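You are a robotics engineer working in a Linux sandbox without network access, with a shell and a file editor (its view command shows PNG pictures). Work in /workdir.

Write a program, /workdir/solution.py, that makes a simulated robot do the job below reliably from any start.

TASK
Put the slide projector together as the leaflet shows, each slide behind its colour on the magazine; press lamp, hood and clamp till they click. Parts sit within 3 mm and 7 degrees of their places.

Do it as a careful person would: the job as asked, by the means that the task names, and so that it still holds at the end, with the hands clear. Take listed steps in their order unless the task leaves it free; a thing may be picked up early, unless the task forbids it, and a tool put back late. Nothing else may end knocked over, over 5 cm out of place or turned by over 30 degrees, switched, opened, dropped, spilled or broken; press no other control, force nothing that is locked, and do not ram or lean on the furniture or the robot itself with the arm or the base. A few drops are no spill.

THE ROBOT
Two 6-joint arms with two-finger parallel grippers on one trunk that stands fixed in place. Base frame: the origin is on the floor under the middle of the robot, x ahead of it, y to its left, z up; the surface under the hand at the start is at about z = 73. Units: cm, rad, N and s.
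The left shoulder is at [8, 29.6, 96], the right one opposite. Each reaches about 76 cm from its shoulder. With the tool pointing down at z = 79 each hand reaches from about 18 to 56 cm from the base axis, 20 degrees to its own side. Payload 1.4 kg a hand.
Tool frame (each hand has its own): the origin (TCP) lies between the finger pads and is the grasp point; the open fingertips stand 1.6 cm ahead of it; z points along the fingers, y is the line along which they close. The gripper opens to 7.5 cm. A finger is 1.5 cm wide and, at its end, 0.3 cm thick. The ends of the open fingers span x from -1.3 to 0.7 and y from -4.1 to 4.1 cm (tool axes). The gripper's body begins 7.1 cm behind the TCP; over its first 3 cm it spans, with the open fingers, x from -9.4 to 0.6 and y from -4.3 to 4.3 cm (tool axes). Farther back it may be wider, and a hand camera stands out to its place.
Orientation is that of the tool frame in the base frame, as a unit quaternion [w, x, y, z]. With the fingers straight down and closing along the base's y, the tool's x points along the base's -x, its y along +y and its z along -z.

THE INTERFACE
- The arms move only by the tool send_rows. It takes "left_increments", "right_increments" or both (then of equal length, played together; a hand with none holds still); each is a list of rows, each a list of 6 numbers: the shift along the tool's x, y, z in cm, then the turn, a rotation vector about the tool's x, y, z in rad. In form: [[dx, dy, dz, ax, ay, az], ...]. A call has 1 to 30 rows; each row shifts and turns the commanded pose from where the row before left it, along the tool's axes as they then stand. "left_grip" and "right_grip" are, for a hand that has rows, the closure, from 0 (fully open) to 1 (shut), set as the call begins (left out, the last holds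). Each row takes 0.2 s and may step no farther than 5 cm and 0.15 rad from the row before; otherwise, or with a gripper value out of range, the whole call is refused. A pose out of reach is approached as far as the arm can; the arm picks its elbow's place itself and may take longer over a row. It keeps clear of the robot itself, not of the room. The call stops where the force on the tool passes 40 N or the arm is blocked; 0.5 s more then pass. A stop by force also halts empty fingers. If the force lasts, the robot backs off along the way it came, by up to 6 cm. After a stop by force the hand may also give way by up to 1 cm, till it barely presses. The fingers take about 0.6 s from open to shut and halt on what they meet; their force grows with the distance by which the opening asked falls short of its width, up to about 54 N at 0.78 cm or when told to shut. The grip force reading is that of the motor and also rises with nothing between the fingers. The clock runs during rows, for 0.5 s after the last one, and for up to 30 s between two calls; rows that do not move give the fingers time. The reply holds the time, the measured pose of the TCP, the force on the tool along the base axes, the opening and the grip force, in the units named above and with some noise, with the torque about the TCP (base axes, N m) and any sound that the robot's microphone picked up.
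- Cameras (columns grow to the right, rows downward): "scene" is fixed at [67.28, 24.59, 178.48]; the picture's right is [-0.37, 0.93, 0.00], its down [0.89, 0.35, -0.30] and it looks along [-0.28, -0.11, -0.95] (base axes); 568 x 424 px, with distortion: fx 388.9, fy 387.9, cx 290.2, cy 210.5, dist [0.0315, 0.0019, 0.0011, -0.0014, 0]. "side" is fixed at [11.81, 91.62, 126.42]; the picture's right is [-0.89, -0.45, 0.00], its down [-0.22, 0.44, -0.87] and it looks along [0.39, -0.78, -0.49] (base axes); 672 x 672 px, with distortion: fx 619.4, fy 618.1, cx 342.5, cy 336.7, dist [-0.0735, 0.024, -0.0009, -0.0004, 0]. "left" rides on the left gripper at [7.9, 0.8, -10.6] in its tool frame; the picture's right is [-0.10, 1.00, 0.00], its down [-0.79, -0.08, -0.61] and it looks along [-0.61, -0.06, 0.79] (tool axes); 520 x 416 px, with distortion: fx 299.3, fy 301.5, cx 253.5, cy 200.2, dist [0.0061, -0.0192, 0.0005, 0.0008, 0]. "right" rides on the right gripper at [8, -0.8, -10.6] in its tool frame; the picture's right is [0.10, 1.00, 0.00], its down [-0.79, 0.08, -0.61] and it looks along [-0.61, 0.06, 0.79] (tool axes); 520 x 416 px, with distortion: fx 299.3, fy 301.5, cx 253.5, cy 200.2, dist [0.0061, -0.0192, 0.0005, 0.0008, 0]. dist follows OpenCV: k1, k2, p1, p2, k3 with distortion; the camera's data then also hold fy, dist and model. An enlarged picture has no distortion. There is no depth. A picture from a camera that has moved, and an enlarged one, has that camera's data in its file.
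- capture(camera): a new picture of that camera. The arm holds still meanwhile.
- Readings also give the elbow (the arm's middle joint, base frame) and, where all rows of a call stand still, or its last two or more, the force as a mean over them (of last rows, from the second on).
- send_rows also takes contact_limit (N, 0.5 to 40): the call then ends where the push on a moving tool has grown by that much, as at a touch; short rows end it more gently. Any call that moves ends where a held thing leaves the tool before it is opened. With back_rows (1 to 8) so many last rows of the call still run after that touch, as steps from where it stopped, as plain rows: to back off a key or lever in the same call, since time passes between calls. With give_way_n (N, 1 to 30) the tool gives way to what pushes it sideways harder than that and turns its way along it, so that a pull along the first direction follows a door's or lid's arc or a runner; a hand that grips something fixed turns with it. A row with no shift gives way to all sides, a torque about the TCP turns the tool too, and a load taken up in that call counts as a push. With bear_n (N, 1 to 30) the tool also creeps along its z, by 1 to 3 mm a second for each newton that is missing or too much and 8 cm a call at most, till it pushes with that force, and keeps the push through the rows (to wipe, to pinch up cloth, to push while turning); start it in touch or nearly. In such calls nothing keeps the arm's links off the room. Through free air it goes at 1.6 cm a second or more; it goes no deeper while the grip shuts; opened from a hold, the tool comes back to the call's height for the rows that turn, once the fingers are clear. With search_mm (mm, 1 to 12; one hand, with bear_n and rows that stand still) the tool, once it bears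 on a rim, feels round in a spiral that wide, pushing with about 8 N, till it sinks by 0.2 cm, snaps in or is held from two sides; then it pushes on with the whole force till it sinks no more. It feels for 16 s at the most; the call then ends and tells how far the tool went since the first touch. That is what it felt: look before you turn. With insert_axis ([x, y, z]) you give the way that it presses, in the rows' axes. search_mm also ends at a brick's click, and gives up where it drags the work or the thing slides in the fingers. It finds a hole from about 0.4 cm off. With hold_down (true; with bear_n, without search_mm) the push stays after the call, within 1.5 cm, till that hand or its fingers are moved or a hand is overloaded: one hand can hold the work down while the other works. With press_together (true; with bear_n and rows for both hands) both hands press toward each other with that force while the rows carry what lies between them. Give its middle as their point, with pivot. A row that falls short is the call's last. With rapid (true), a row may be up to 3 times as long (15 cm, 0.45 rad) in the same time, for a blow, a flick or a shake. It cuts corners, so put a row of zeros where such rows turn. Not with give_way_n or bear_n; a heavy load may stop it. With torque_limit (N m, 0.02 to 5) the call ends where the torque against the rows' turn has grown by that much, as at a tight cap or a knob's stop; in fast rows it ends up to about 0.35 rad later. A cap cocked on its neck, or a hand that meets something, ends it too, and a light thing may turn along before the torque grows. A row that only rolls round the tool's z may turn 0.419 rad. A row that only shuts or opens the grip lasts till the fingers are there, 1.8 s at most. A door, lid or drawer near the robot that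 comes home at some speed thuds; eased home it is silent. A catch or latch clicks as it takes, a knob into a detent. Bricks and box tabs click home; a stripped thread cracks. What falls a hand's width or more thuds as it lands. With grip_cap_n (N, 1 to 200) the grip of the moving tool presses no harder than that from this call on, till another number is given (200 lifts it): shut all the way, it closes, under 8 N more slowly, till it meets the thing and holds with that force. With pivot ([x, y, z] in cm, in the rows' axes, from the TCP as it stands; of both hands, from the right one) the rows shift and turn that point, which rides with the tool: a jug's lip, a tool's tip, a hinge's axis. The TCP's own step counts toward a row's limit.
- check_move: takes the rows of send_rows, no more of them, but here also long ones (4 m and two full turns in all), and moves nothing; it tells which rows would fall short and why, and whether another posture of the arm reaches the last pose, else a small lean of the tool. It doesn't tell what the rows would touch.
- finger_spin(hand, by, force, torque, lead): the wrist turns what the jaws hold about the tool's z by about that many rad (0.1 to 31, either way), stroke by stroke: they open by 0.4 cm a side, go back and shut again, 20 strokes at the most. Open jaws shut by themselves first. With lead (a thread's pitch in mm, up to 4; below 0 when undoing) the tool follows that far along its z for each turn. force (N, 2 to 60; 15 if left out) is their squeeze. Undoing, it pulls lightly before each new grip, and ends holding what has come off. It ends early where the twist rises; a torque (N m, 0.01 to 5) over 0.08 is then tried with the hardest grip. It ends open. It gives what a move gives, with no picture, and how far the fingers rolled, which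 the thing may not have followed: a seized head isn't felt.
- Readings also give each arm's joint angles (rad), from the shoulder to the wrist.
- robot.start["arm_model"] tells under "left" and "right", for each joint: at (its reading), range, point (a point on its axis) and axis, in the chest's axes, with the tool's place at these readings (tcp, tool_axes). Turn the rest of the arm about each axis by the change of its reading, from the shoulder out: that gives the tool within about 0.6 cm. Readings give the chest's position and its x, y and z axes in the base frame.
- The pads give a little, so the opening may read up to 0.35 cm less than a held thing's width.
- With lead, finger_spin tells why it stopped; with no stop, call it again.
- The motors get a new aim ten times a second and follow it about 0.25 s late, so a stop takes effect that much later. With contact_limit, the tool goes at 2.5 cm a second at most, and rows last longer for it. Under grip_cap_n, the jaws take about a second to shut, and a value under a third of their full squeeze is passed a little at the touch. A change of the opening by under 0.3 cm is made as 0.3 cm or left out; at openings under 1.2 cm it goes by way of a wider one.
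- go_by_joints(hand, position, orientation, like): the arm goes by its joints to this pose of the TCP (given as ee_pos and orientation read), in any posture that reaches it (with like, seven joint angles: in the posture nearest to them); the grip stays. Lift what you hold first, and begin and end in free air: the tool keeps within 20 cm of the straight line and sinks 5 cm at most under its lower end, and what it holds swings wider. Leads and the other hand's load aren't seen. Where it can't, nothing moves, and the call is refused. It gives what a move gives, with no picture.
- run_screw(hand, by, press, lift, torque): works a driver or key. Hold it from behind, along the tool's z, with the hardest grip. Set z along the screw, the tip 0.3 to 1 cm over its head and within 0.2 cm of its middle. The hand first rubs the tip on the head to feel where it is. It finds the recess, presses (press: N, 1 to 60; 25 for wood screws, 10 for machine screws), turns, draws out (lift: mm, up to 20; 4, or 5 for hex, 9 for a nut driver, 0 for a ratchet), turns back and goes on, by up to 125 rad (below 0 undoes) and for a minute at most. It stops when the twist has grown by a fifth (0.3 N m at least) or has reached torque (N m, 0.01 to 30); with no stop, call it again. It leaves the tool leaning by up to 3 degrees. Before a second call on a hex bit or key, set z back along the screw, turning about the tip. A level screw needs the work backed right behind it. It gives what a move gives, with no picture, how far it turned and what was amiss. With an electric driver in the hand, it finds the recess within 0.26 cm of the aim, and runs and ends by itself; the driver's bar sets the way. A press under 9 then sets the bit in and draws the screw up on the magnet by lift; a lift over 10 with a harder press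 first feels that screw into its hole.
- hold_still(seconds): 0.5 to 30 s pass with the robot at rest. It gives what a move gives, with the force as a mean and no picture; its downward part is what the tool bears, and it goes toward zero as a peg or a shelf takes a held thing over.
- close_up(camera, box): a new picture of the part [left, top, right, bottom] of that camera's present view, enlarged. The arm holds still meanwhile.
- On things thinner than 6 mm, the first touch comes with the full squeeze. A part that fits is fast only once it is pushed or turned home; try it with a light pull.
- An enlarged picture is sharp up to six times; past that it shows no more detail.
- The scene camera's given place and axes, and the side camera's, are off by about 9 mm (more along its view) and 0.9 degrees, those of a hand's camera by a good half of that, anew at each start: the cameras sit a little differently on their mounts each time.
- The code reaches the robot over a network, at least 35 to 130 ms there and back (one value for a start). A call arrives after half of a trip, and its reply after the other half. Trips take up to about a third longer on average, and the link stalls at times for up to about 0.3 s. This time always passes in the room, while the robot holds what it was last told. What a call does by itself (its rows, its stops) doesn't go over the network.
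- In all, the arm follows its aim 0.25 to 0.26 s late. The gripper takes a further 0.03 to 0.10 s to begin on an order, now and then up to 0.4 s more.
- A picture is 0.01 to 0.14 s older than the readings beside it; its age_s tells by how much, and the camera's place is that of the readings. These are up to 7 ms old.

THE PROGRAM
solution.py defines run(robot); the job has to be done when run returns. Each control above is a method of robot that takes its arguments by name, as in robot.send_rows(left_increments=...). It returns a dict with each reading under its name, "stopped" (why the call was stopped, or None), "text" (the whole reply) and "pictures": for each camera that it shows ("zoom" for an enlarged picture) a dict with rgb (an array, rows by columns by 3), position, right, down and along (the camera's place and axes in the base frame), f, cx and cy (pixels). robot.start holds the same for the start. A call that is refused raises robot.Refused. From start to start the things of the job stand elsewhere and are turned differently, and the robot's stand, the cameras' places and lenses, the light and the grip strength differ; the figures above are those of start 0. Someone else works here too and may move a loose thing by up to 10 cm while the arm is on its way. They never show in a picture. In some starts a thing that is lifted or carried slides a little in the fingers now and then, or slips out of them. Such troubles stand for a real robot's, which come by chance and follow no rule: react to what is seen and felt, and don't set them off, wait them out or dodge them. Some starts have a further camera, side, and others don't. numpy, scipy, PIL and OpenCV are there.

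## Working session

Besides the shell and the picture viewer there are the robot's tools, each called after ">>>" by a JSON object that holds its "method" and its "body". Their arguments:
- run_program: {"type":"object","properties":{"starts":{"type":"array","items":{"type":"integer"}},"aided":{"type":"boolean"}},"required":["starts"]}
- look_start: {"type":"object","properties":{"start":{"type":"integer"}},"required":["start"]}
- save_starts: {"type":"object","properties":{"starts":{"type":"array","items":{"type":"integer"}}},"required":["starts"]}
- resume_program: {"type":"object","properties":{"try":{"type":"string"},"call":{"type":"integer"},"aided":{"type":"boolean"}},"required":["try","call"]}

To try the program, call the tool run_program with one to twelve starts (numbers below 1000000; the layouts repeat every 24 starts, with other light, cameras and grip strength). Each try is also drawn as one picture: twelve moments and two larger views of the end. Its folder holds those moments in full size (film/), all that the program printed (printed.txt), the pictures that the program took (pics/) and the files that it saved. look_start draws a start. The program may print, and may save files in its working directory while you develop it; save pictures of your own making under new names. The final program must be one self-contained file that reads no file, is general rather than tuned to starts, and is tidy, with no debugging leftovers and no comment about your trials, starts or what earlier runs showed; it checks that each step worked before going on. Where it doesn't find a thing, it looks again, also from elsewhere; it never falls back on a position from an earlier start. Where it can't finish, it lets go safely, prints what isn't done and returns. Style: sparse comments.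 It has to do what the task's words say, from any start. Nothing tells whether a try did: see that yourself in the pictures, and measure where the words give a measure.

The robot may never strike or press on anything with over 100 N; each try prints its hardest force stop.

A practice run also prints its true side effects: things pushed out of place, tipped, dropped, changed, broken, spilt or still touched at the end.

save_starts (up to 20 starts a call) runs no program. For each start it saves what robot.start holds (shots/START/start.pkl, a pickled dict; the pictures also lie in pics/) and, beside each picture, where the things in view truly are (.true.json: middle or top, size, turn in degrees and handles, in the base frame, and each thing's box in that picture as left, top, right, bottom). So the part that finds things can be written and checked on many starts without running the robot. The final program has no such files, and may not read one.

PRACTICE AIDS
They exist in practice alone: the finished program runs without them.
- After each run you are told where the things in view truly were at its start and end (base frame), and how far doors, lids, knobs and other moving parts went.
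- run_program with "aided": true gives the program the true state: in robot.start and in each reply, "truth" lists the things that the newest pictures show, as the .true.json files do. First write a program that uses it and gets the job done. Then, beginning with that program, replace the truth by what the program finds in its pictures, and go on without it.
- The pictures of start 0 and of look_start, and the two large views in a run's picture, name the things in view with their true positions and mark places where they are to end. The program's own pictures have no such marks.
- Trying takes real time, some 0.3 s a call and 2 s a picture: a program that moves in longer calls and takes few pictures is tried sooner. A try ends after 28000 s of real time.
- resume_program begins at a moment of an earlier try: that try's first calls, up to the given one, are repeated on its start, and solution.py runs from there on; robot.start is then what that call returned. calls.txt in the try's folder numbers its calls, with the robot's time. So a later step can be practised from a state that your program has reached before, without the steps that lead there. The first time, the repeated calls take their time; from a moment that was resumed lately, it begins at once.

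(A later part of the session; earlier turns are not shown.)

```bash
cd /workdir && cat src/plan.py
```

```text
DOWN = np.diag([-1.0, 1, -1])


def hand_points():
    """Points on the hand: place at zero opening, the side of the finger they move with, and the room they need."""
    out = []
    for z in [*np.arange(1.55, -3, -0.38), *np.arange(-3.5, -7, -0.9)]:
        back, thick = np.interp(-z, [-1.55, 5.3], [-0.6, -9.4]), np.interp(-z, [-1.55, 1.1, 5.3], [0.3, 0.8, 2.4])
        for x in np.linspace(0.7, back, int((0.7 - back) / (0.4 if z > -3 else 1.0)) + 2):
            room = 0.13 + 0.06 * max(-z, 0)
            out += [(x, s * y, z, s, room) for s in SIGNS for y in (max(-0.03 * z, 0), thick)]
    out += [(x, y, z, 0, 0.7) for x in np.linspace(-9.4, 0.7, 6) for y in np.linspace(-4.3, 4.3, 6) for z in (-7.1, -9)]
    out += [(x - 4.4, y, z, 0, 0.9) for z, r in ((-11, 3.2), (-13.5, 3.2), (-16, 4), (-18.5, 4.2), (-21, 4.2), (-25, 4)) for x, y in circle(r, n=10)]
    out += [(x, 0, -12.4, 0, 1.2) for x in (0, 2, 4, 6)] + [(-9.3, y, -11, 0, 0.7) for y in (-1.6, 1.6)]
    out += [(8.7 + x, y, -12.1 + z, 0, 0.6) for x, z in circle(1.5, n=4) for y in (-1.8, 0, 1.8)]
    out = np.array(out)
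    out = out[bunched(out[:, :3] + np.outer(out[:, 3], 9 * EY))]
    return out[:, :3], out[:, 3], out[:, 4]


HAND, FINGER_SIDE, ROOM = hand_points()
PAD = (FINGER_SIDE != 0) & (np.abs(HAND[:, 1]) < 0.06) & (HAND[:, 2] > -1.5)
HULL = HAND[ConvexHull(HAND).vertices]


def hand_at(opening):
    return HAND + np.outer(FINGER_SIDE * opening / 2, EY)


def clearance(T, points, room, scene, limit=0.3):
    """For each pose, the least distance from the table and from the things that its points keep beyond their room; exact up to limit."""
    T, fill = np.float32(T).reshape(-1, 4, 4), np.minimum(np.arange(-(-len(points) // BUNCH) * BUNCH), len(points) - 1).reshape(-1, BUNCH)
    points, room = np.float32(points)[fill], np.broadcast_to(np.float32(room), len(points))[fill]
    middle = (points.min(1) + points.max(1)) / 2
    size = (np.linalg.norm(points - middle[:, None], axis=2) + room).max(1) + limit
    centres, least = middle @ T[:, :3, :3].transpose(0, 2, 1) + T[:, None, :3, 3], np.full(len(T), limit, np.float32)
    i, j = np.nonzero(centres[..., 2] < TOP + size)
    np.minimum.at(least, i, ((points[j] @ T[i, 2, :3, None])[..., 0] + T[i, 2, 3:] - TOP - room[j]).min(1))
    i, j = np.nonzero((centres[..., 2] < TOP + 14 + size) & (least > -1)[:, None])
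    low, high = (centres[i, j] - size[j, None]).T.copy(), (centres[i, j] + size[j, None]).T.copy()
    for model, pose in scene:
        corners = apply(pose, model.corners)
        k = np.flatnonzero(np.all([(high[n] > corners[:, n].min()) & (low[n] < corners[:, n].max()) for n in range(3)], 0))
        if len(k):
            gaps = model.distance(apply(inv(pose), centres[i[k], j[k]]))
            k = k[(gaps < size[j[k]] + 0.1) & (least[i[k]] > -0.1)]
            local = np.float32(inv(pose)) @ T[i[k]]
            P = points[j[k]] @ local[:, :3, :3].transpose(0, 2, 1) + local[:, None, :3, 3]
            np.minimum.at(least, i[k], (model.distance(P) - room[j[k]]).min(1))
    return least


def raised(T, way):
    out = T.copy()
    out[..., :3, 3] += way
    return out


def way_out(T):
    """The direction in which open fingers leave a part: between straight up and straight back."""
    y, z = T[..., :3, 1], T[..., :3, 2]
    return unit(EZ - y * y[..., 2:] - z)


class Grasps:
    """The ways of holding one kind of part: tool poses in the part's frame, with width and cost."""

    def __init__(self, poses, widths, costs):
        self.poses, self.widths, self.costs = map(np.array, (poses, widths, costs))

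    @classmethod
    def around(cls, model, families):
        """Each family is a closing axis, a width, points on the part, spots on the pads that meet them, and a cost."""
        poses, widths, costs = [], [], []
        for axis, width, anchors, spots, cost in families:
            first = np.cross(axis, EZ if abs(axis[2]) < 0.5 else EX)
            zs = [rot(axis, a) @ first for a in np.radians(np.arange(0, 360, 7.5))]
            R = np.array([np.column_stack([np.cross(s * axis, z), s * axis, z]) for z in zs for s in SIGNS])
            for x, z, least, dearer in spots:
                T = np.array([frame(r, anchor - r @ [x, 0, z]) for anchor in anchors for r in R])
                gaps = model.distance(hand_at(width + 0.3) @ T[:, :3, :3].transpose(0, 2, 1) + T[:, None, :3, 3])
                touch = np.minimum(*[(gaps[:, PAD & (FINGER_SIDE == s)] < 0.28).sum(1) for s in SIGNS])
                good = ((gaps - np.where(FINGER_SIDE, 0.05, ROOM)).min(1) > 0) & (touch >= least)
                lever = np.linalg.norm(np.cross(T[:, :3, 3] + z * T[:, :3, 2] - model.centre, axis)[:, :2], axis=1)
                poses.append(T[good])
                widths.append(np.full(good.sum(), width))
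                costs.append((cost + dearer + 2.0 / np.maximum(touch, 1) + 0.04 * lever)[good])
        return cls(*map(np.concatenate, (poses, widths, costs)))


FULL, TIP, CORNERS = [(-0.2, 0.75, 5, 0)], [(0.05, 1.1, 3, 0.4)], [(0.55, 1.4, 1, 0.6), (-0.45, 1.4, 1, 0.6)]


def plate_grasps(thickness, inset, edge_cost):
    ring = [(0, y, z) for y in (-inset, 0, inset) for z in (-inset, 0, inset) if y or z]
    along, spots = (-1.6, -0.8, 0, 0.8, 1.6), FULL + TIP + CORNERS
    return [(EX, thickness, ring, FULL, 0), (EY, 5.0, [(0, 0, v) for v in along], spots, edge_cost), (EZ, 5.0, [(0, v, 0) for v in along], spots, edge_cost)]


def spins(axis, count):
    return [turn(axis, 2 * np.pi * k / count) for k in range(count)]


FAMILIES = {
    'lamp': [(EY, 2.2, [(0, 0, z) for z in (2.6, 3.2, 3.8, 4.5)], FULL + TIP, 0), (EZ, 6.0, [(0, 0, 3.0)], FULL + TIP, 1.0)],
    'mirror': plate_grasps(0.6, 1.6, 0.6), 'filter': plate_grasps(0.4, 1.6, 0.6), 'condenser': plate_grasps(0.78, 2.0, 0),
    **{c: plate_grasps(0.3, 1.65, 1.5) for c in LABELS},
    'hood': [(EY, 2.9, [(x, 0, z) for x in (-4.1, -3, -1.8, -0.5, 1, 2.2) for z in (7.7, 8.05)], FULL + TIP, 0)],
    'lens': [(EY, 3.82, [(x, 0, 0) for x in (-1.6, -1, -0.5, 0, 0.4)], FULL + TIP, 0), (EY, 4.36, [(2.7, 0, 0)], FULL + TIP, 0.5),
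             (EY, 4.3, [(3.4, 0, 0), (-3.3, 0, 0)], FULL + TIP, 0.7)],
    'clamp': [(EY, 5.38, [(x, 0, z) for x in (-0.6, 0, 0.6) for z in (0.9, 1.6, 2.3, 3.1)], FULL, 0),
              *[(EY, 0.7, [(x, s * 2.34, z) for x in (-0.6, 0.6) for z in (0.9, 1.7)], FULL + TIP, 1) for s in SIGNS],
              (EZ, 0.64, [(x, y, 3.45) for x in (-0.6, 0.6) for y in (-1, 0, 1)], FULL + TIP, 1),
              (EZ, 3.77, [(x, s * 2.34, 1.885) for x in (-0.5, 0.5) for s in SIGNS], FULL, 1),
              (EX, 2.46, [(0, y, 3.2) for y in (-2.2, 0, 2.2)], FULL + TIP, 0.5)],
    'magazine': [(EY, 5.67, [(x, 0, 1.7) for x in (-4, -2, 0, 2, 4)], FULL, 0), (EX, 0.32, [(-5.5, y, 1.8) for y in (-0.6, 0.6)], FULL, 1.5),
                 *[(EY, 0.9, [(x, s * 2.38, 1.6) for x in (-2.25, -0.75, 0.75, 2.25)], FULL, 0.7) for s in SIGNS]],
    'projector': [(EX, 0.8, [(GATE_X, AXIS_Y + y, 8.7) for y in (-2.4, -1.2, 0, 1.2, 2.4)], FULL, 0.3), (EY, 6.4, [(GATE_X, AXIS_Y, 8.2)], FULL, 0)]}
SQUARE = [a @ b for a in spins(EX, 4) for b in spins(EZ, 2)]
ALIKE = {'lamp': spins(EZ, 36), 'lens': spins(EX, 36), 'mirror': spins(EX, 4), 'filter': SQUARE, 'condenser': SQUARE, 'clamp': spins(EZ, 2),
         'hood': [np.eye(4)], 'magazine': [np.eye(4)], **{c: [a @ b for a in spins(EX, 2) for b in spins(EZ, 2)] for c in LABELS}}
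ROUND = {'lamp': EZ, 'lens': EX}
STANDS = {'lamp': [turn(EY, np.pi / 2)], 'lens': [np.eye(4)], 'hood': [np.eye(4)], 'magazine': [np.eye(4)],
          'condenser': [*spins(EX, 4), *spins(EY, 4)[1::2]], 'clamp': spins(EY, 4), **{c: spins(EY, 4)[1::2] for c in ('mirror', 'filter', *LABELS)}}
HOLDERS = {'mirror': ('optics tray', [-7.5]), 'filter': ('optics tray', [7.5]), 'condenser': ('optics tray', [-2.5, 2.5]),
           **{c: ('slide tray', [x for x, _ in SLIDE_HOLDERS]) for c in LABELS}}
PICK_GAP, DROP_GAP, BACK_OFF, REGRASP = 0.45, 0.28, 5.0, 2.5


@lru_cache(None)
def grasps_of(kind):
    return Grasps.around(MODELS[kind], FAMILIES[kind])


def ease(arm, T, lift):
    """The cost of working at tool poses: infinite out of reach, least upright and well within it."""
    q, spare, free = arm.solve(T)
    cost = np.full(len(T), np.inf)
    k = np.flatnonzero((spare > 0.5) & (free > 0.06))
    for way in (lift * EZ, BACK_OFF * way_out(T[k])) if len(k) else ():
        _, more_spare, more_free = arm.solve(raised(T[k], way))
        spare[k], free[k] = np.minimum(spare[k], more_spare + 0.3), np.minimum(free[k], more_free + 0.02)
    wrist = T[:, :2, 3] + T[:, :2, :3] @ arm.kin.wrist - arm.kin.base[:2]
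    k = (spare > 0.5) & (free > 0.06) & (wrist[:, 0] > 8) & (np.linalg.norm(wrist, axis=1) > 15)
    cost[k] = (np.maximum(1.2 - spare / 3, 0) ** 2 + np.maximum(1 - free / 0.25, 0) ** 2 + 2.0 * (1 + T[:, 2, 2]) ** 2 + 0.5 * (1 + T[:, 2, 2]))[k]
    return cost


class Station:
    """Like poses of a part at one place, with the cost of each grasp there, by arm, in the best of them."""

    def __init__(self, kind, poses, gaps=PICK_GAP, extra=0.0, holder=None, stops=(1.0,), skews=0.0):
        self.model, self.poses, self.holder, self.stops = MODELS[kind], np.array(poses), holder, stops
        self.gaps, self.extra, self.skews = [np.broadcast_to(x, len(poses)) for x in (gaps, extra, skews)]

    def estimate(self, arms, grasps):
        """Costs by arm, pose and grasp, with nothing in the way but the table."""
        T = (self.poses[:, None] @ grasps.poses).reshape(-1, 4, 4)
        cost, k = np.full((len(arms), len(T)), np.inf), np.flatnonzero(T[:, 2, 2] < -0.3)
        k = k[(T[k, 2, :3] @ HULL.T).min(1) + T[k, 2, 3] > TOP - 0.15]
        cost[:, k] = [ease(arm, T[k], max(self.stops[0] + 1, 3)) for arm in arms] if len(k) else 0
        return cost.reshape(len(arms), len(self.poses), -1) + self.extra[:, None]

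    def rate(self, arms, scene, grasps, itself=(), leeway=0.0):
        T = (self.poses[:, None] @ grasps.poses).reshape(-1, 4, 4)
        opening = np.minimum(grasps.widths + 2 * self.gaps[:, None], 7.5).ravel()
        cost = self.estimate(arms, grasps).reshape(len(arms), -1)
        for width in np.unique(opening):
            k, least = np.flatnonzero((opening == width) & np.isfinite(cost).any(0)), NEAR
            for back, up in ((0, 0.2), (1.2, 0), (2.8, 0), (BACK_OFF, 0), (0, 2.5)):
                least = np.minimum(least, clearance(raised(T[k], back * way_out(T[k]) + up * EZ), hand_at(width), ROOM - leeway, [*scene, *itself * (up < 1)]))
                cost[:, k[least <= 0]] = np.inf
                k, least = k[least > 0], least[least > 0]
            cost[:, k] += 0.8 * np.maximum(1 - least / 0.3, 0)
        cost = cost.reshape(len(arms), len(self.poses), -1)
        self.grasps, self.cost, self.best = grasps, cost.min(1), cost.argmin(1)
        return self

    def tool(self, a, g):
        k = self.best[a, g]
        return self.poses[k] @ self.grasps.poses[g], min(self.grasps.widths[g] + 2 * self.gaps[k], 7.5)


def lying(thing):
    """The pose of a thing; a round one is spun so that its y axis is level."""
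    T, axis = thing.pose, ROUND.get(thing.kind)
    level = np.cross(EZ, T[:3, :3] @ axis) if axis is not None else np.zeros(3)
    return T @ frame(Rot.align_vectors([axis, unit(level) @ T[:3, :3]], [axis, EY])[0].as_matrix()) if np.linalg.norm(level) > 0.3 else T


def twists(kind):
    return [turn(ROUND[kind], a) for a in np.radians([0, 25, -25, 180, 155, 205])] if kind in ROUND else [np.eye(4)]


def swung(thing, angle):
    return shift(thing.centre) @ turn(EZ, angle) @ shift(-thing.centre) @ lying(thing)


def start_station(thing, rough):
    """Where a part is taken; if rough, also with the fingers barely open, or askew so that they turn it as they close."""
    poses = [lying(thing) @ S for S in (ALIKE[thing.kind] if thing.kind in ROUND else [np.eye(4)])]
    ways = [(T, PICK_GAP, 0, 0) for T in poses] + [(T, 0.24, 1.0, 0) for T in poses if rough]
    if rough and thing.parent is None:
        ways += [(swung(thing, s * a) @ S, 0.5 + 3 * a, 1.5 + 4 * a * a, s * a) for a in np.radians([12, 24, 36, 48]) for s in SIGNS for S in twists(thing.kind)]
    poses, gaps, extra, skews = zip(*ways)
    return Station(thing.kind, poses, gaps, extra, skews=skews)


def resting(model, R, P):
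    return frame(R, P - [*(R @ model.centre)[:2], (model.points @ R[2]).min()])


def on_table(world, P, margin):
    return cv2.pointPolygonTest(np.float32(world.outline[:, :2]), (float(P[0]), float(P[1])), True) > margin


def free_spots(world, thing, scene, count=8):
    """Level places, well inside the table or a tray, that are far from everything and handy for an arm."""
    size = np.sort(thing.model.high.max(0) - thing.model.centre)[1]
    ring = np.column_stack([circle(size + 0.3, n=8), np.zeros(8)])
    spots = [(x, y, level) for x in np.arange(27, 64, 2.0) for y in np.arange(-58, 74, 2.0) for level in [world.level([x, y, TOP])]
             if on_table(world, (x, y), size + 3) and (world.level(ring + [x, y, TOP]) == level).all()]
    T, room = np.array([shift(p) for p in spots]), np.zeros(len(spots))
    for radius in [0.4 * size, *(size + np.arange(0, 8))]:
        points = np.array([(x, y, z + 0.25 * max(radius - size, 0)) for x, y in circle(radius, n=int(4 * radius) + 4) for z in (0.7, 2.5)])
        free = clearance(T, points, 0.55, scene) > 0
        T, room = (T[free], room[free]) if radius <= size + 0.1 else (T, room + free * (room >= radius - size - 1.1))
    spots, chosen = T[:, :3, 3], []
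    for n, arm in enumerate(world.arms):
        reach = np.linalg.norm(spots[:, :2] - arm.kin.base[:2], axis=1)
        for P in spots[np.argsort(np.maximum(reach - 50, 0) ** 2 / 25 + np.maximum(34 - reach, 0) + 0.08 * np.linalg.norm(spots - thing.centre, axis=1) - room)]:
            if len(chosen) < count * (n + 1) and all(np.linalg.norm(P - Q) > 5 for Q in chosen):
                chosen.append(P)
    return chosen


def rests(world, thing, scene):
    """Stations at which a part can be put down to be taken anew."""
    kind, model, skin, out = thing.kind, thing.model, thing.model.skin(0.8), []
    for P in free_spots(world, thing, scene):
        poses = np.array([resting(model, (heading @ S)[:3, :3], P) for S in STANDS[kind] for heading in spins(EZ, 18)])
        room = clearance(raised(poses, 1.0 * EZ), skin, 0.8, scene)
        far = 0.015 * np.linalg.norm(P - thing.centre) + 1.0 * (P[2] > TOP + BOARD + 1)
        for T in poses[room > 0]:
            if (world.level(apply(T, 0.3 * model.centre + 0.7 * model.corners)) == P[2]).all():
                out.append(Station(kind, [T @ S for S in twists(kind)], extra=far))
    tray, places = HOLDERS.get(kind, (None, ()))
    for x in places if tray in world.things else ():
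        T = world[tray].pose @ shift(x, HOLDER_Y, BOARD + 2.5)
        if clearance(raised(T, 1.0 * EZ), skin, 0.5, world.scene([thing, world[tray]]))[0] > 0:
            out += [Station(kind, [T @ S], DROP_GAP, 0.5, world[tray], (1.9,)) for S in (ALIKE[kind] if kind == 'condenser' else SQUARE)]
    return out


class Move:
    """One pick and place: the arm, the grasp, the two stations and the cost of all that is still to do."""

    def __init__(self, a, g, first, second, cost):
        self.a, self.g, self.first, self.second, self.cost = a, g, first, second, cost


def cheapest(cost):
    return np.unravel_index(cost.argmin(), cost.shape)


def shortlist(grasps, stations, ends):
    """For each turn of the tool, the grasps that best suit a way of resting together with another one or with an end."""
    ways = {tuple(s.poses[0][2, :3].round(1)): s for s in stations}.values()
    T = [s.poses[:, None] @ grasps.poses for s in ways]
    low = [(P[..., 2, :3] @ HULL.T).min(-1) + P[..., 2, 3] - (s.model.points @ s.poses[0][2, :3]).min() - s.poses[0][2, 3] for s, P in zip(ways, T)]
    stands = [np.where((h > -0.05) & (P[..., 2, 2] < -0.3), 3 * np.maximum(0.3 - h, 0), np.inf).min(0) for h, P in zip(low, T)]
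    turns = np.unique(np.column_stack([grasps.poses[:, :3, 1:3].reshape(-1, 6), grasps.widths]).round(2) + 0.0, axis=0, return_inverse=True)[1].ravel()
    wanted = []
    for first, second in product(stands, [*stands, *ends]):
        cost = first + second + grasps.costs
        order = np.argsort(cost)[:np.isfinite(cost).sum()]
        wanted.append(order[np.unique(turns[order], return_index=True)[1]])
    return np.unique(np.concatenate(wanted))


def connect(world, thing, start, goal, scene, leeway=0.0):
    """The first move of the cheapest way between two rated stations, with up to two rests in between."""
    arms, grasps = world.arms, start.grasps
    taking, leaving = start.cost + grasps.costs, goal.cost + grasps.costs
    a, g = cheapest(taking + goal.cost)
    direct = Move(a, g, start, goal, taking[a, g] + goal.cost[a, g])
    if direct.cost <= taking.min() + leaving.min() + REGRASP:
        return direct
    stations = rests(world, thing, scene)
    if not stations:
        return direct
    wanted = shortlist(grasps, stations, [*start.cost, *goal.cost])
    some = Grasps(grasps.poses[wanted], grasps.widths[wanted], grasps.costs[wanted])
    cost, rated = np.float32([s.estimate(arms, some).min(1) for s in stations]), set()
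    while True:
        holding, waiting = [leaving[:, wanted]], []
        for _ in range(2):
            waiting.append((cost + holding[-1]).min((1, 2)) + REGRASP)
            holding.append((cost + waiting[-1][:, None, None]).min(0) + some.costs)
        level, a, g = cheapest(total := np.array(holding[1:]) + start.cost[:, wanted])
        if total.min() >= direct.cost - 0.2:
            return direct
        path = [(cost[:, a, g] + waiting[level]).argmin()]
        if level:
            path.append((cost[(slice(None), *cheapest(cost[path[0]] + holding[1]))] + waiting[0]).argmin())
        if rated.issuperset(path):
            return Move(a, wanted[g], start, stations[path[0]].rate(arms, scene, grasps, (), leeway), total.min())
        for k in set(path) - rated:
            cost[k] = stations[k].rate(arms, scene, some, (), leeway).cost
            rated.add(k)


def plan_pick(world, thing, goal, bias):
    """How to take a part on its way to a goal; bias gives extra costs by arm and grasp."""
    arms, scene, grasps = world.arms, world.scene([thing]), grasps_of(thing.kind)
    goal.rate(arms, scene, grasps)
    for rough in (False, True):
        start = start_station(thing, rough).rate(arms, scene, grasps, [(thing.model, thing.pose)])
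        start.cost += bias
        move = connect(world, thing, start, goal, scene)
        if move.cost < 11:
            break
    return move


def in_hand(world, thing, more=None):
    """A station that allows only the present hold, which comes first among its grasps."""
    arm, start = thing.parent, Station(thing.kind, [thing.pose])
    parts = [Grasps([inv(thing.local)], [arm.width], [0]), *([more] if more else [])]
    start.grasps = Grasps(*[np.concatenate([getattr(g, k) for g in parts]) for k in ('poses', 'widths', 'costs')])
    start.cost = np.full((2, len(start.grasps.poses)), np.inf)
    start.cost[world.arms.index(arm), 0] = 0
    return start


def plan_rest(world, thing):
    """The easiest place to put a held part down."""
    a, start, scene = world.arms.index(thing.parent), in_hand(world, thing), world.scene([thing])
    moves = [Move(a, 0, start, s, s.rate(world.arms, scene, start.grasps, (), 0.2).cost[a, 0]) for s in rests(world, thing, scene)]
    return min(moves, key=lambda move: move.cost, default=Move(a, 0, start, start, np.inf))


def plan_place(world, thing, goal, firm):
    """Where to take a part as it now lies in the hand; straight to the goal only if the hold is firm."""
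    start, scene = in_hand(world, thing, grasps_of(thing.kind)), world.scene([thing])
    goal.rate(world.arms, scene, start.grasps, (), 0.1).cost[:, 0] += 0 if firm else np.inf
    move = connect(world, thing, start, goal, scene, 0.1)
    return move if np.isfinite(move.cost) else plan_rest(world, thing)


# Where the hands work on the projector: the line along which they close, their points, and their most lean.
WORK = {'filter': (EX, [(-11, AXIS_Y, 9), (-0.6, AXIS_Y, 9)], 40), 'hood': (EY, [(HOOD_X, AXIS_Y, 12), (HOOD_X, AXIS_Y, 17)], 24),
        'clamp': (EY, [(CRADLE_X, AXIS_Y, 8), (CRADLE_X, AXIS_Y, 10)], 40), 'magazine': (EY, [(*WELL, 6)], 32),
        'red': (EX, [(-3.5, WELL[1], 9), (5.5, WELL[1], 9)], 40)}


def plan_pull(world, done):
    """The way along the table that would bring the projector within easier reach, if one is worth it."""
    projector = world['projector']
    steps = np.array([(-x, y, 0) for x in np.arange(0, 22.0) for y in np.arange(-10, 11, 2.0)])
    along = lambda ways: raised(np.tile(projector.pose, (len(ways), 1, 1)), ways)
    cost = 0.05 * np.linalg.norm(steps, axis=1) + 0.7 * steps.any(1)
    for name in set(WORK) - set(done):
        axis, points, most = WORK[name]
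        turns = [rot(axis, a) @ rot(EZ, np.pi * (k + axis[0] / 2)) @ DOWN for a in np.radians(np.arange(-most, most + 1, 8)) for k in (0, 1)]
        T = along(steps)[:, None, None] @ np.array([[frame(R, P) for P in points] for R in turns])
        strains = np.array([ease(arm, T.reshape(-1, 4, 4), 3).reshape(T.shape[:3]).max(2).min(1) for arm in world.arms])
        strains[np.argmax([np.linalg.norm(arm.kin.base - world.things.get(name, projector).centre) for arm in world.arms])] += 1.2
        cost += np.minimum(strains.min(0), 4)
    corners, scene = rectangle(-13.2, 13.2, -8.5, 8.5), world.scene([projector, *world.riders(projector)])
    rim = np.vstack([lift(np.linspace(a, b, 36), z) for a, b in zip(corners, np.roll(corners, 1, 0)) for z in (0.6, 2.4)])
    for step in steps[np.argsort(cost)]:
        if not step.any():
            return None
        path = along(np.outer(np.linspace(0, 1, 20), step))
        room = clearance(path, rim, 0, scene, 0.55)
        if room.min() > room[0] - 0.12 and room[5:].min() > 0.05 and all(on_table(world, P, 0.5) for P in apply(path[-1], lift(corners, 0))):
            return step


def plan_haul(world, step, bias):
    """How to hold the projector for a pull."""
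    projector, grasps = world['projector'], grasps_of('projector')
    start = Station('projector', [projector.pose]).rate(world.arms, world.scene([projector]), grasps, [(projector.model, projector.pose)])
    end = Station('projector', [raised(projector.pose, step)]).rate(world.arms, world.scene([projector, *world.riders(projector)]), grasps)
    cost = start.cost + end.cost + grasps.costs + bias
    return Move(*cheapest(cost), start, end, cost.min())
```

```bash
cd /workdir && cat src/world.py
```

```text
class Filter:
    """One Kalman filter for the errors of the arms and cameras and for the poses of all that stands free."""

    def __init__(self):
        self.cov, self.blocks = np.zeros((0, 0)), {}

    def reset(self, owner, cov):
        if owner not in self.blocks:
            self.blocks[owner] = slice(len(self.cov), len(self.cov) + len(cov))
            self.cov = np.pad(self.cov, (0, len(cov)))
        k = self.blocks[owner]
        self.cov[k], self.cov[:, k] = 0, 0
        self.cov[k, k] = cov

    def loosen(self, owner, cov, keep=1.0):
        k = self.blocks[owner]
        self.cov[k] *= np.reshape(keep, (-1, 1))
        self.cov[:, k] *= keep
        self.cov[k, k] += cov

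    def rows(self, terms):
        H = np.zeros((6, len(self.cov)))
        for owner, J in terms:
            H[:, self.blocks[owner]] += J
        return H

    def doubt(self, terms):
        H = self.rows(terms)
        return H @ self.cov @ H.T

    def tie(self, owner, terms, cov):
        """Lets an owner's error be the given sum of other errors, plus some of its own."""
        self.reset(owner, cov)
        H, k = self.rows(terms), self.blocks[owner]
        across = H @ self.cov
        self.cov[k] += across
        self.cov[:, k] += across.T
        self.cov[k, k] += across @ H.T

    def update(self, terms, info, vector, noise):
        H = self.rows(terms)
        gain = self.cov @ H.T @ np.linalg.inv(np.eye(6) + info @ (H @ self.cov @ H.T + noise))
        self.cov -= gain @ info @ H @ self.cov
        self.cov = (self.cov + self.cov.T) / 2
        step = gain @ vector
        for owner, k in self.blocks.items():
            owner.nudge(step[k])


def both(T):
    return np.kron(np.eye(2), T[:3, :3])


class Place:
    """An estimated pose, free or riding on a parent."""

    def __init__(self, local, parent=None):
        self.local, self.parent = local, parent

    @property
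    def pose(self):
        return self.parent.pose @ self.local if self.parent else self.local

    def nudge(self, delta):
        self.local = moved(self.local, delta)

    def terms(self, point):
        """How each estimated error moves a point that rides on this place."""
        own = carry(self.pose[:3, 3], point)
        return [(self, own @ both(self.parent.pose)), *self.parent.terms(point)] if self.parent else [(self, own)]


class Thing(Place):
    def __init__(self, name, pose):
        super().__init__(pose)
        self.name, self.kind = name, name.rstrip(' 12')
        self.model, self.seen = MODELS[self.kind], 0

    @property
    def centre(self):
        return apply(self.pose, self.model.centre)


def pose_of(picture):
    return frame(Rot.from_matrix(np.stack([picture[k] for k in ('right', 'down', 'along')], 1)).as_matrix(), picture['position'])


class Arm:
    """Where a hand truly is, from its readings and the estimated errors of its joints and its mounting."""

    DOUBT = np.concatenate([np.full(6, 0.04), np.full(3, 0.5), np.full(3, 0.014), np.full(6, 0.005), np.full(6, 0.003)]) ** 2
    MASSES = np.array([0, 0.7, 0.7, 0.4, 0.4, 0.7]) * 0.098

    def __init__(self, side, start):
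        self.side, self.kin = side, Kinematics(start['arm_model'][side], np.array(start['chest position']))
        self.error = np.zeros(len(self.DOUBT))
        self.set(self.take(start))
        picture = start['pictures'][side]
        self.lens = {k: picture[k] for k in ('f', 'cx', 'cy')} | {'size': np.array(picture['rgb'].shape[1::-1])}
        self.mount = inv(self.read) @ pose_of(picture)
        self.camera = Place(self.mount, self)
        self.aim, self.rests, self.width = self.read, 3, 0.0

    def take(self, reply):
        w, x, y, z = reply[self.side + '_orientation']
        self.opening, self.squeeze = reply[self.side + '_opening'], reply[self.side + '_grasp_force']
        self.force = np.array(reply[self.side + '_wrist_force'])
        return frame(Rot.from_quat([x, y, z, w]).as_matrix(), reply[self.side + '_ee_pos'])

    def set(self, read):
        self.read, self.q = read, self.kin.solve(read)[0]
        self.nudge(0)

    def axes(self, q):
        """The joints' axes, points on them, and the torque of the arm's weight on each."""
        links = [np.eye(4), *self.kin.chain(q)]
        axes = np.array([T[:3, :3] @ a for T, a in zip(links, self.kin.axis)])
        points = np.array([apply(T, p) for T, p in zip(links, self.kin.point)])
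        weights = np.array([apply(T, p) for T, p in zip(links[1:], self.kin.point[[1, 2, 3, 4, 5, 5]])])
        torque = [np.cross(weights[j:] - points[j], -EZ).T @ self.MASSES[j:] @ axes[j] for j in range(6)]
        return axes, points, np.array(torque)

    def skeleton(self, q):
        joints, T = self.axes(q)[1], self.kin.forward(q)
        hand = apply(T, [(0, 0, 0), (0, 0, 4), (7, 0, -11), (-6, 0, -8), (-4.4, 0, -15)])
        return np.vstack([np.linspace(joints[2], joints[3], 4), joints[4], hand])

    def hides(self, eye, thing):
        return thing.parent is self or np.linalg.norm(np.cross(self.skeleton(self.q) - eye, unit(thing.centre - eye)), axis=1).min() < 7

    def offsets(self, q):
        return self.error[:6] + self.error[12:18] * self.axes(q)[2] + self.error[18:]

    def nudge(self, delta):
        self.error = self.error + delta
        self.stand = moved(shift(self.kin.base), self.error[6:12]) @ shift(-self.kin.base)
        self.pose = self.stand @ self.kin.forward(self.q + self.offsets(self.q)) @ inv(self.kin.forward(self.q)) @ self.read

    def terms(self, point):
        axes, points, torque = self.axes(self.q + self.error[:6])
        J = np.vstack([np.cross(axes, point - points).T, axes.T])
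        return [(self, np.hstack([J, carry(self.kin.base, point), J * torque, J]))]

    def solve(self, T):
        """Joint readings for true poses, the reach left over and the distance from the joint stops."""
        q, spare, _ = self.kin.solve(inv(self.stand) @ T)
        q = q - self.error[:6]
        return q, spare, np.minimum(q - self.kin.range[:, 0], self.kin.range[:, 1] - q).min(-1)

    def true(self, q):
        return self.stand @ self.kin.forward(q + self.error[:6])

    def reading(self, T):
        q = self.solve(T)[0]
        return self.kin.forward(q + self.error[:6] - self.offsets(q))


FLAT = spread([0, 0, 0.03], [0.1, 0.1, 0])
BLUR = spread(0.02, 0.1)


def in_range(P):
    return 15 < P[0] < 105 and abs(P[1]) < 80


class World:
    """What is known about the arms, the cameras and the things on the table."""

    def __init__(self, start):
        self.filter, self.things, self.last_seen = Filter(), {}, {}
        self.arms = [Arm(side, start) for side in ('left', 'right')]
        for arm in self.arms:
            self.filter.reset(arm, np.diag(arm.DOUBT))
            self.filter.reset(arm.camera, spread(0.45, 0.4))
        self.overhead = Place(pose_of(start['pictures']['scene']))
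        A = both(self.overhead.pose)
        self.filter.reset(self.overhead, A @ spread([0.4, 0.4, 1.3], 0.6) @ A.T)
        self.outline, self.looks = np.zeros((0, 3)), 0

    def __getitem__(self, name):
        return self.things[name]

    def scene(self, without=(), hands=False):
        out = [(t.model, t.pose) for t in self.things.values() if t not in without] + [(BEAM, np.eye(4))]
        return out + [(finger_model(round(arm.opening, 2)), arm.pose) for arm in self.arms if hands]

    def riders(self, place):
        return [r for t in self.things.values() if t.parent is place for r in (t, *self.riders(t))]

    def follow(self, arm, read):
        """Takes a new reading; the play in the joints is drawn anew as they turn."""
        before = arm.q
        arm.set(read)
        keep = np.ones(len(arm.DOUBT))
        keep[18:] = np.exp(-(np.abs(arm.q - before) + 0.3 * np.abs(arm.q - before).max()) / 0.3)
        self.filter.loosen(arm, np.diag(arm.DOUBT * (1 - keep ** 2)), keep)
        arm.nudge(arm.error * (keep - 1))

    def level(self, P):
        """The height of what lies under points: the table, a tray or the projector's deck."""
        height = np.zeros(np.shape(P)[:-1])
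        for name, half, top in (('optics tray', (10.7, 15), BOARD), ('slide tray', (10.7, 15), BOARD), ('projector', (13.5, 8.8), DECK)):
            if name in self.things:
                height = np.maximum(height, top * (np.abs(apply(inv(self[name].pose), P)[..., :2]) < half).all(-1))
        return TOP + height

    def seen_from(self, camera, place):
        point = place.pose[:3, 3]
        return place.terms(point) + [(owner, -J) for owner, J in camera.terms(point)]

    def absorb(self, view, camera, place, result, noise=BLUR):
        """Takes a fit into the filter; it must have been made with the camera's present pose."""
        seen, cov = inv(camera.pose) @ result.pose, self.filter.cov
        for _ in range(1 + 2 * (np.abs(difference(result.pose, place.pose)).max() > 0.5)):
            self.filter.cov = cov.copy()
            vector = result.info @ difference(camera.pose @ seen, place.pose) + result.pull
            self.filter.update(self.seen_from(camera, place), result.info, vector, noise)
        view.pose = camera.pose

    def measure(self, view, camera, thing, extra=0, start=None):
        """Fits a thing near where it is believed to be."""
        cov, riders = 2.5 * self.filter.doubt(self.seen_from(camera, thing)) + spread(0.08, 0.4) + extra, self.riders(thing)
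        return fit(view, thing.model, thing.pose, cov, self.scene([thing, *riders], True), [(t.model, inv(thing.pose) @ t.pose) for t in riders], start)

    def upset(self, thing):
        """How a thing may have moved unseen: slid in the fingers, been pushed along the table, or knocked."""
        if isinstance(thing.parent, Arm):
            point, cov = np.array([0, 0, 0.7]), spread([0.5, 0.03, 0.5], [1.5, 10, 1.5])
        else:
            point = apply(thing.local, thing.model.centre)
            cov = spread([3.5, 3.5, 0.01], [0.05, 0.05, 10]) if thing.model.radius > 10 else spread([0.8, 0.8, 0.4], 12)
        lever = carry(point, thing.local[:3, 3])
        return lever @ cov @ lever.T

    def confirm(self, view, camera, thing, suspect=False):
        """Measures a thing, also farther off where it fits badly or is suspect, and learns from a good fit."""
        result = self.measure(view, camera, thing)
        if result.count > 40 and not result.good:
            result = max(result, self.measure(view, camera, thing, start=result.pose), key=lambda f: f.merit)
        if suspect or (result.count > 150 and not result.good and thing.parent is None):
            wide, A = self.upset(thing), both(thing.parent.pose) if thing.parent else np.eye(6)
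            other = self.measure(view, camera, thing, A @ wide @ A.T)
            if other.good and other.support > result.support + (0.1 if result.good else 0.05 if result.fair else -0.02):
                self.filter.loosen(thing, wide)
                result = other
        if result.good or (result.fair and suspect):
            ray = 0.015 * (thing.centre - view.eye) / thing.model.radius
            self.absorb(view, camera, thing, result, BLUR + np.pad(np.outer(ray, ray), (0, 3)) + spread(0, 1.5 / thing.model.radius))
            thing.seen = self.looks
        return result

    def observe(self, view, camera, focus=None):
        """Learns from all that a view shows, the large things first; returns the fit of the thing in focus."""
        self.looks += 1
        loose = [t for t in self.things.values() if t is not focus and t.name != 'leaflet' and (t.parent is None or t.model.radius > 5)]
        near = [t for t in loose if view.depth(t.centre) > 3 and view.holds(view.project(t.centre), -t.model.radius * view.f / view.depth(t.centre))]
        counts = {t: len(Edges(view, t.model, t.pose, self.scene([t], True), 8).index) for t in near}
        for thing in sorted(near, key=lambda t: -counts[t] * t.model.radius ** 0.5):
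            if counts[thing] >= 20:
                self.confirm(view, camera, thing)
        return self.confirm(view, camera, focus, True) if focus else None

    def put(self, name, pose, cov, parent=None):
        thing = self.things.setdefault(name, Thing(name, pose))
        thing.parent, thing.local = parent, inv(parent.pose) @ pose if parent else pose
        A = both(inv(parent.pose)) if parent else np.eye(6)
        self.filter.reset(thing, A @ cov @ A.T)
        return thing

    def forget(self, thing):
        self.last_seen[thing.name] = self.things.pop(thing.name).centre

    def hand_over(self, thing, parent, cov):
        """Lets a thing ride on another parent, or on none, from where it now is."""
        pose = thing.pose
        terms = thing.terms(pose[:3, 3]) + [(o, -J) for o, J in (parent.terms(pose[:3, 3]) if parent else [])]
        A = both(inv(parent.pose)) if parent else np.eye(6)
        own = sum(J for o, J in terms if o is thing)
        cov = cov + self.filter.doubt([(thing, own)])
        self.filter.tie(thing, [(o, A @ J) for o, J in terms if o is not thing], A @ cov @ A.T)
        thing.parent, thing.local = parent, inv(parent.pose) @ pose if parent else pose

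    def adopt(self, view, camera, name, result):
        """Starts a thing anew from a fit; large things lie flat on the table."""
        T, model = result.pose, MODELS[name.rstrip(' 12')]
        if model.radius > 10:
            flat = frame(rot(EZ, np.arctan2(T[1, 0], T[0, 0])), T[:3, 3] + (T[:3, 3] - view.eye) * (TOP - T[2, 3]) / (T[2, 3] - view.eye[2]))
            thing = self.put(name, flat, FLAT + spread([5, 5, 0], [0, 0, 10]))
        else:
            lever = carry(apply(T, model.centre), T[:3, 3])
            thing = self.put(name, T, lever @ spread([3, 3, 0.35], [5, 5, 15]) @ lever.T)
        self.absorb(view, camera, thing, result, BLUR if model.radius > 10 and name != 'leaflet' else 9 * BLUR + spread(0.3, 1) * (name == 'leaflet'))
        return thing

    def discover(self, survey, camera, name, least=0.3):
        """Looks for a thing all over a view, and starts it anew where it is found."""
        large, thing = MODELS[name.rstrip(' 12')].radius > 10, self.things.get(name)
        scene = self.scene([thing, *self.riders(thing)] if thing else [], True)
        result = survey.find(name.rstrip(' 12'), scene, (lambda P: TOP) if large else self.level, in_range, 2 if large else 4)
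        if result.merit > least:
            thing = self.adopt(survey.view, camera, name, result)
            survey.take(thing.model, thing.pose)
        return result.merit > least

    def find_trays(self, survey):
        """Finds the two trays and what stands in their holders."""
        view = survey.view
        first = survey.find('board', self.scene(), allowed=in_range).pose
        second = survey.find('board', self.scene(), allowed=lambda P: in_range(P) and np.linalg.norm(P - first[:3, 3]) > 25).pose
        ways = [[T, T @ turn(EZ, np.pi)] for T in (first, second)]
        holder = lambda T, x: T @ shift(x, HOLDER_Y, BOARD + 2.5)
        colours = lambda T: np.array([[survey.agreement(MODELS[c], holder(T, x)) for c in LABELS] for x, _ in SLIDE_HOLDERS])
        k, slides = max(((k, T) for k in (0, 1) for T in ways[k]), key=lambda way: colours(way[1]).max(1).sum())
        optics = max(ways[1 - k], key=lambda T: sum(survey.check(name, holder(T, x), spread(0.2, 2), self.scene()).merit
                                                    for name, x in (('mirror', -7.5), ('filter', 7.5))))
        for name, T in (('slide tray', inv(view.pose) @ slides), ('optics tray', inv(view.pose) @ optics)):
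            result = survey.check(name, view.pose @ T, spread([0.3, 0.3, 0.7], 1), self.scene())
            if result.merit > 0.3:
                self.adopt(view, self.overhead, name, result)
        held, around = [], self.scene()
        if 'optics tray' in self.things:
            held += [(name, holder(self['optics tray'].pose, x), 'optics tray', 0.15) for name, x in (('mirror', -7.5), ('filter', 7.5))]
        if 'slide tray' in self.things:
            T = self['slide tray'].pose
            held += [(LABELS[c], holder(T, SLIDE_HOLDERS[h][0]), 'slide tray', 0.15) for h, c in zip(*linear_sum_assignment(-colours(T)))]
            held.append(('lens', T @ shift(LENS_REST[0] + LENS_OFFSET, LENS_REST[1], 3.31), 'slide tray', 0.5))
        for name, T, tray, least in held:
            if survey.check(name, T, spread(0.08, 1), around + [(MODELS[n], P) for n, P, _, _ in held if n != name]).merit > least:
                survey.take(self.put(name, T, spread([0.06, 0.06, 0.03], [1.5, 1.5, 1]), self[tray]).model, T)

    def take_stock(self, survey, fitted=()):
        """Checks what is known against a view from overhead, and looks for all that is missing or has moved."""
        view, merits = survey.view, {}
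        self.looks += 1
        for thing in sorted(self.things.values(), key=lambda t: -t.model.radius):
            if thing.model.radius > 10:
                merits[thing.name] = float(thing.name == 'leaflet' or self.confirm(view, self.overhead, thing, True).good)
            elif thing.name not in fitted and not any(arm.hides(view.eye, thing) for arm in self.arms):
                merits[thing.name] = survey.check(thing.kind, thing.pose, spread(0.15, 2), self.scene([thing], True)).merit + 0.2 * bool(thing.parent)
            if 'tray' not in thing.name and merits.get(thing.name, 1) > 0.35:
                survey.take(thing.model, thing.pose, 0 if thing.name == 'projector' else -1)
        if not merits.get('projector'):
            self.discover(survey, self.overhead, 'projector')
        if not any('tray' in name for name in self.things):
            self.find_trays(survey)
        for name in ('leaflet', 'hood', 'magazine', 'lens', 'clamp', 'lamp', 'condenser 1', 'condenser 2', 'mirror', 'filter', *LABELS):
            if name not in self.things or merits.get(name, 1) <= 0.35:
                self.discover(survey, self.overhead, name, 0.45 if name in self.things else 0.3)
        if not len(self.outline):
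            self.outline = view.on_level(survey.outline, TOP)
```

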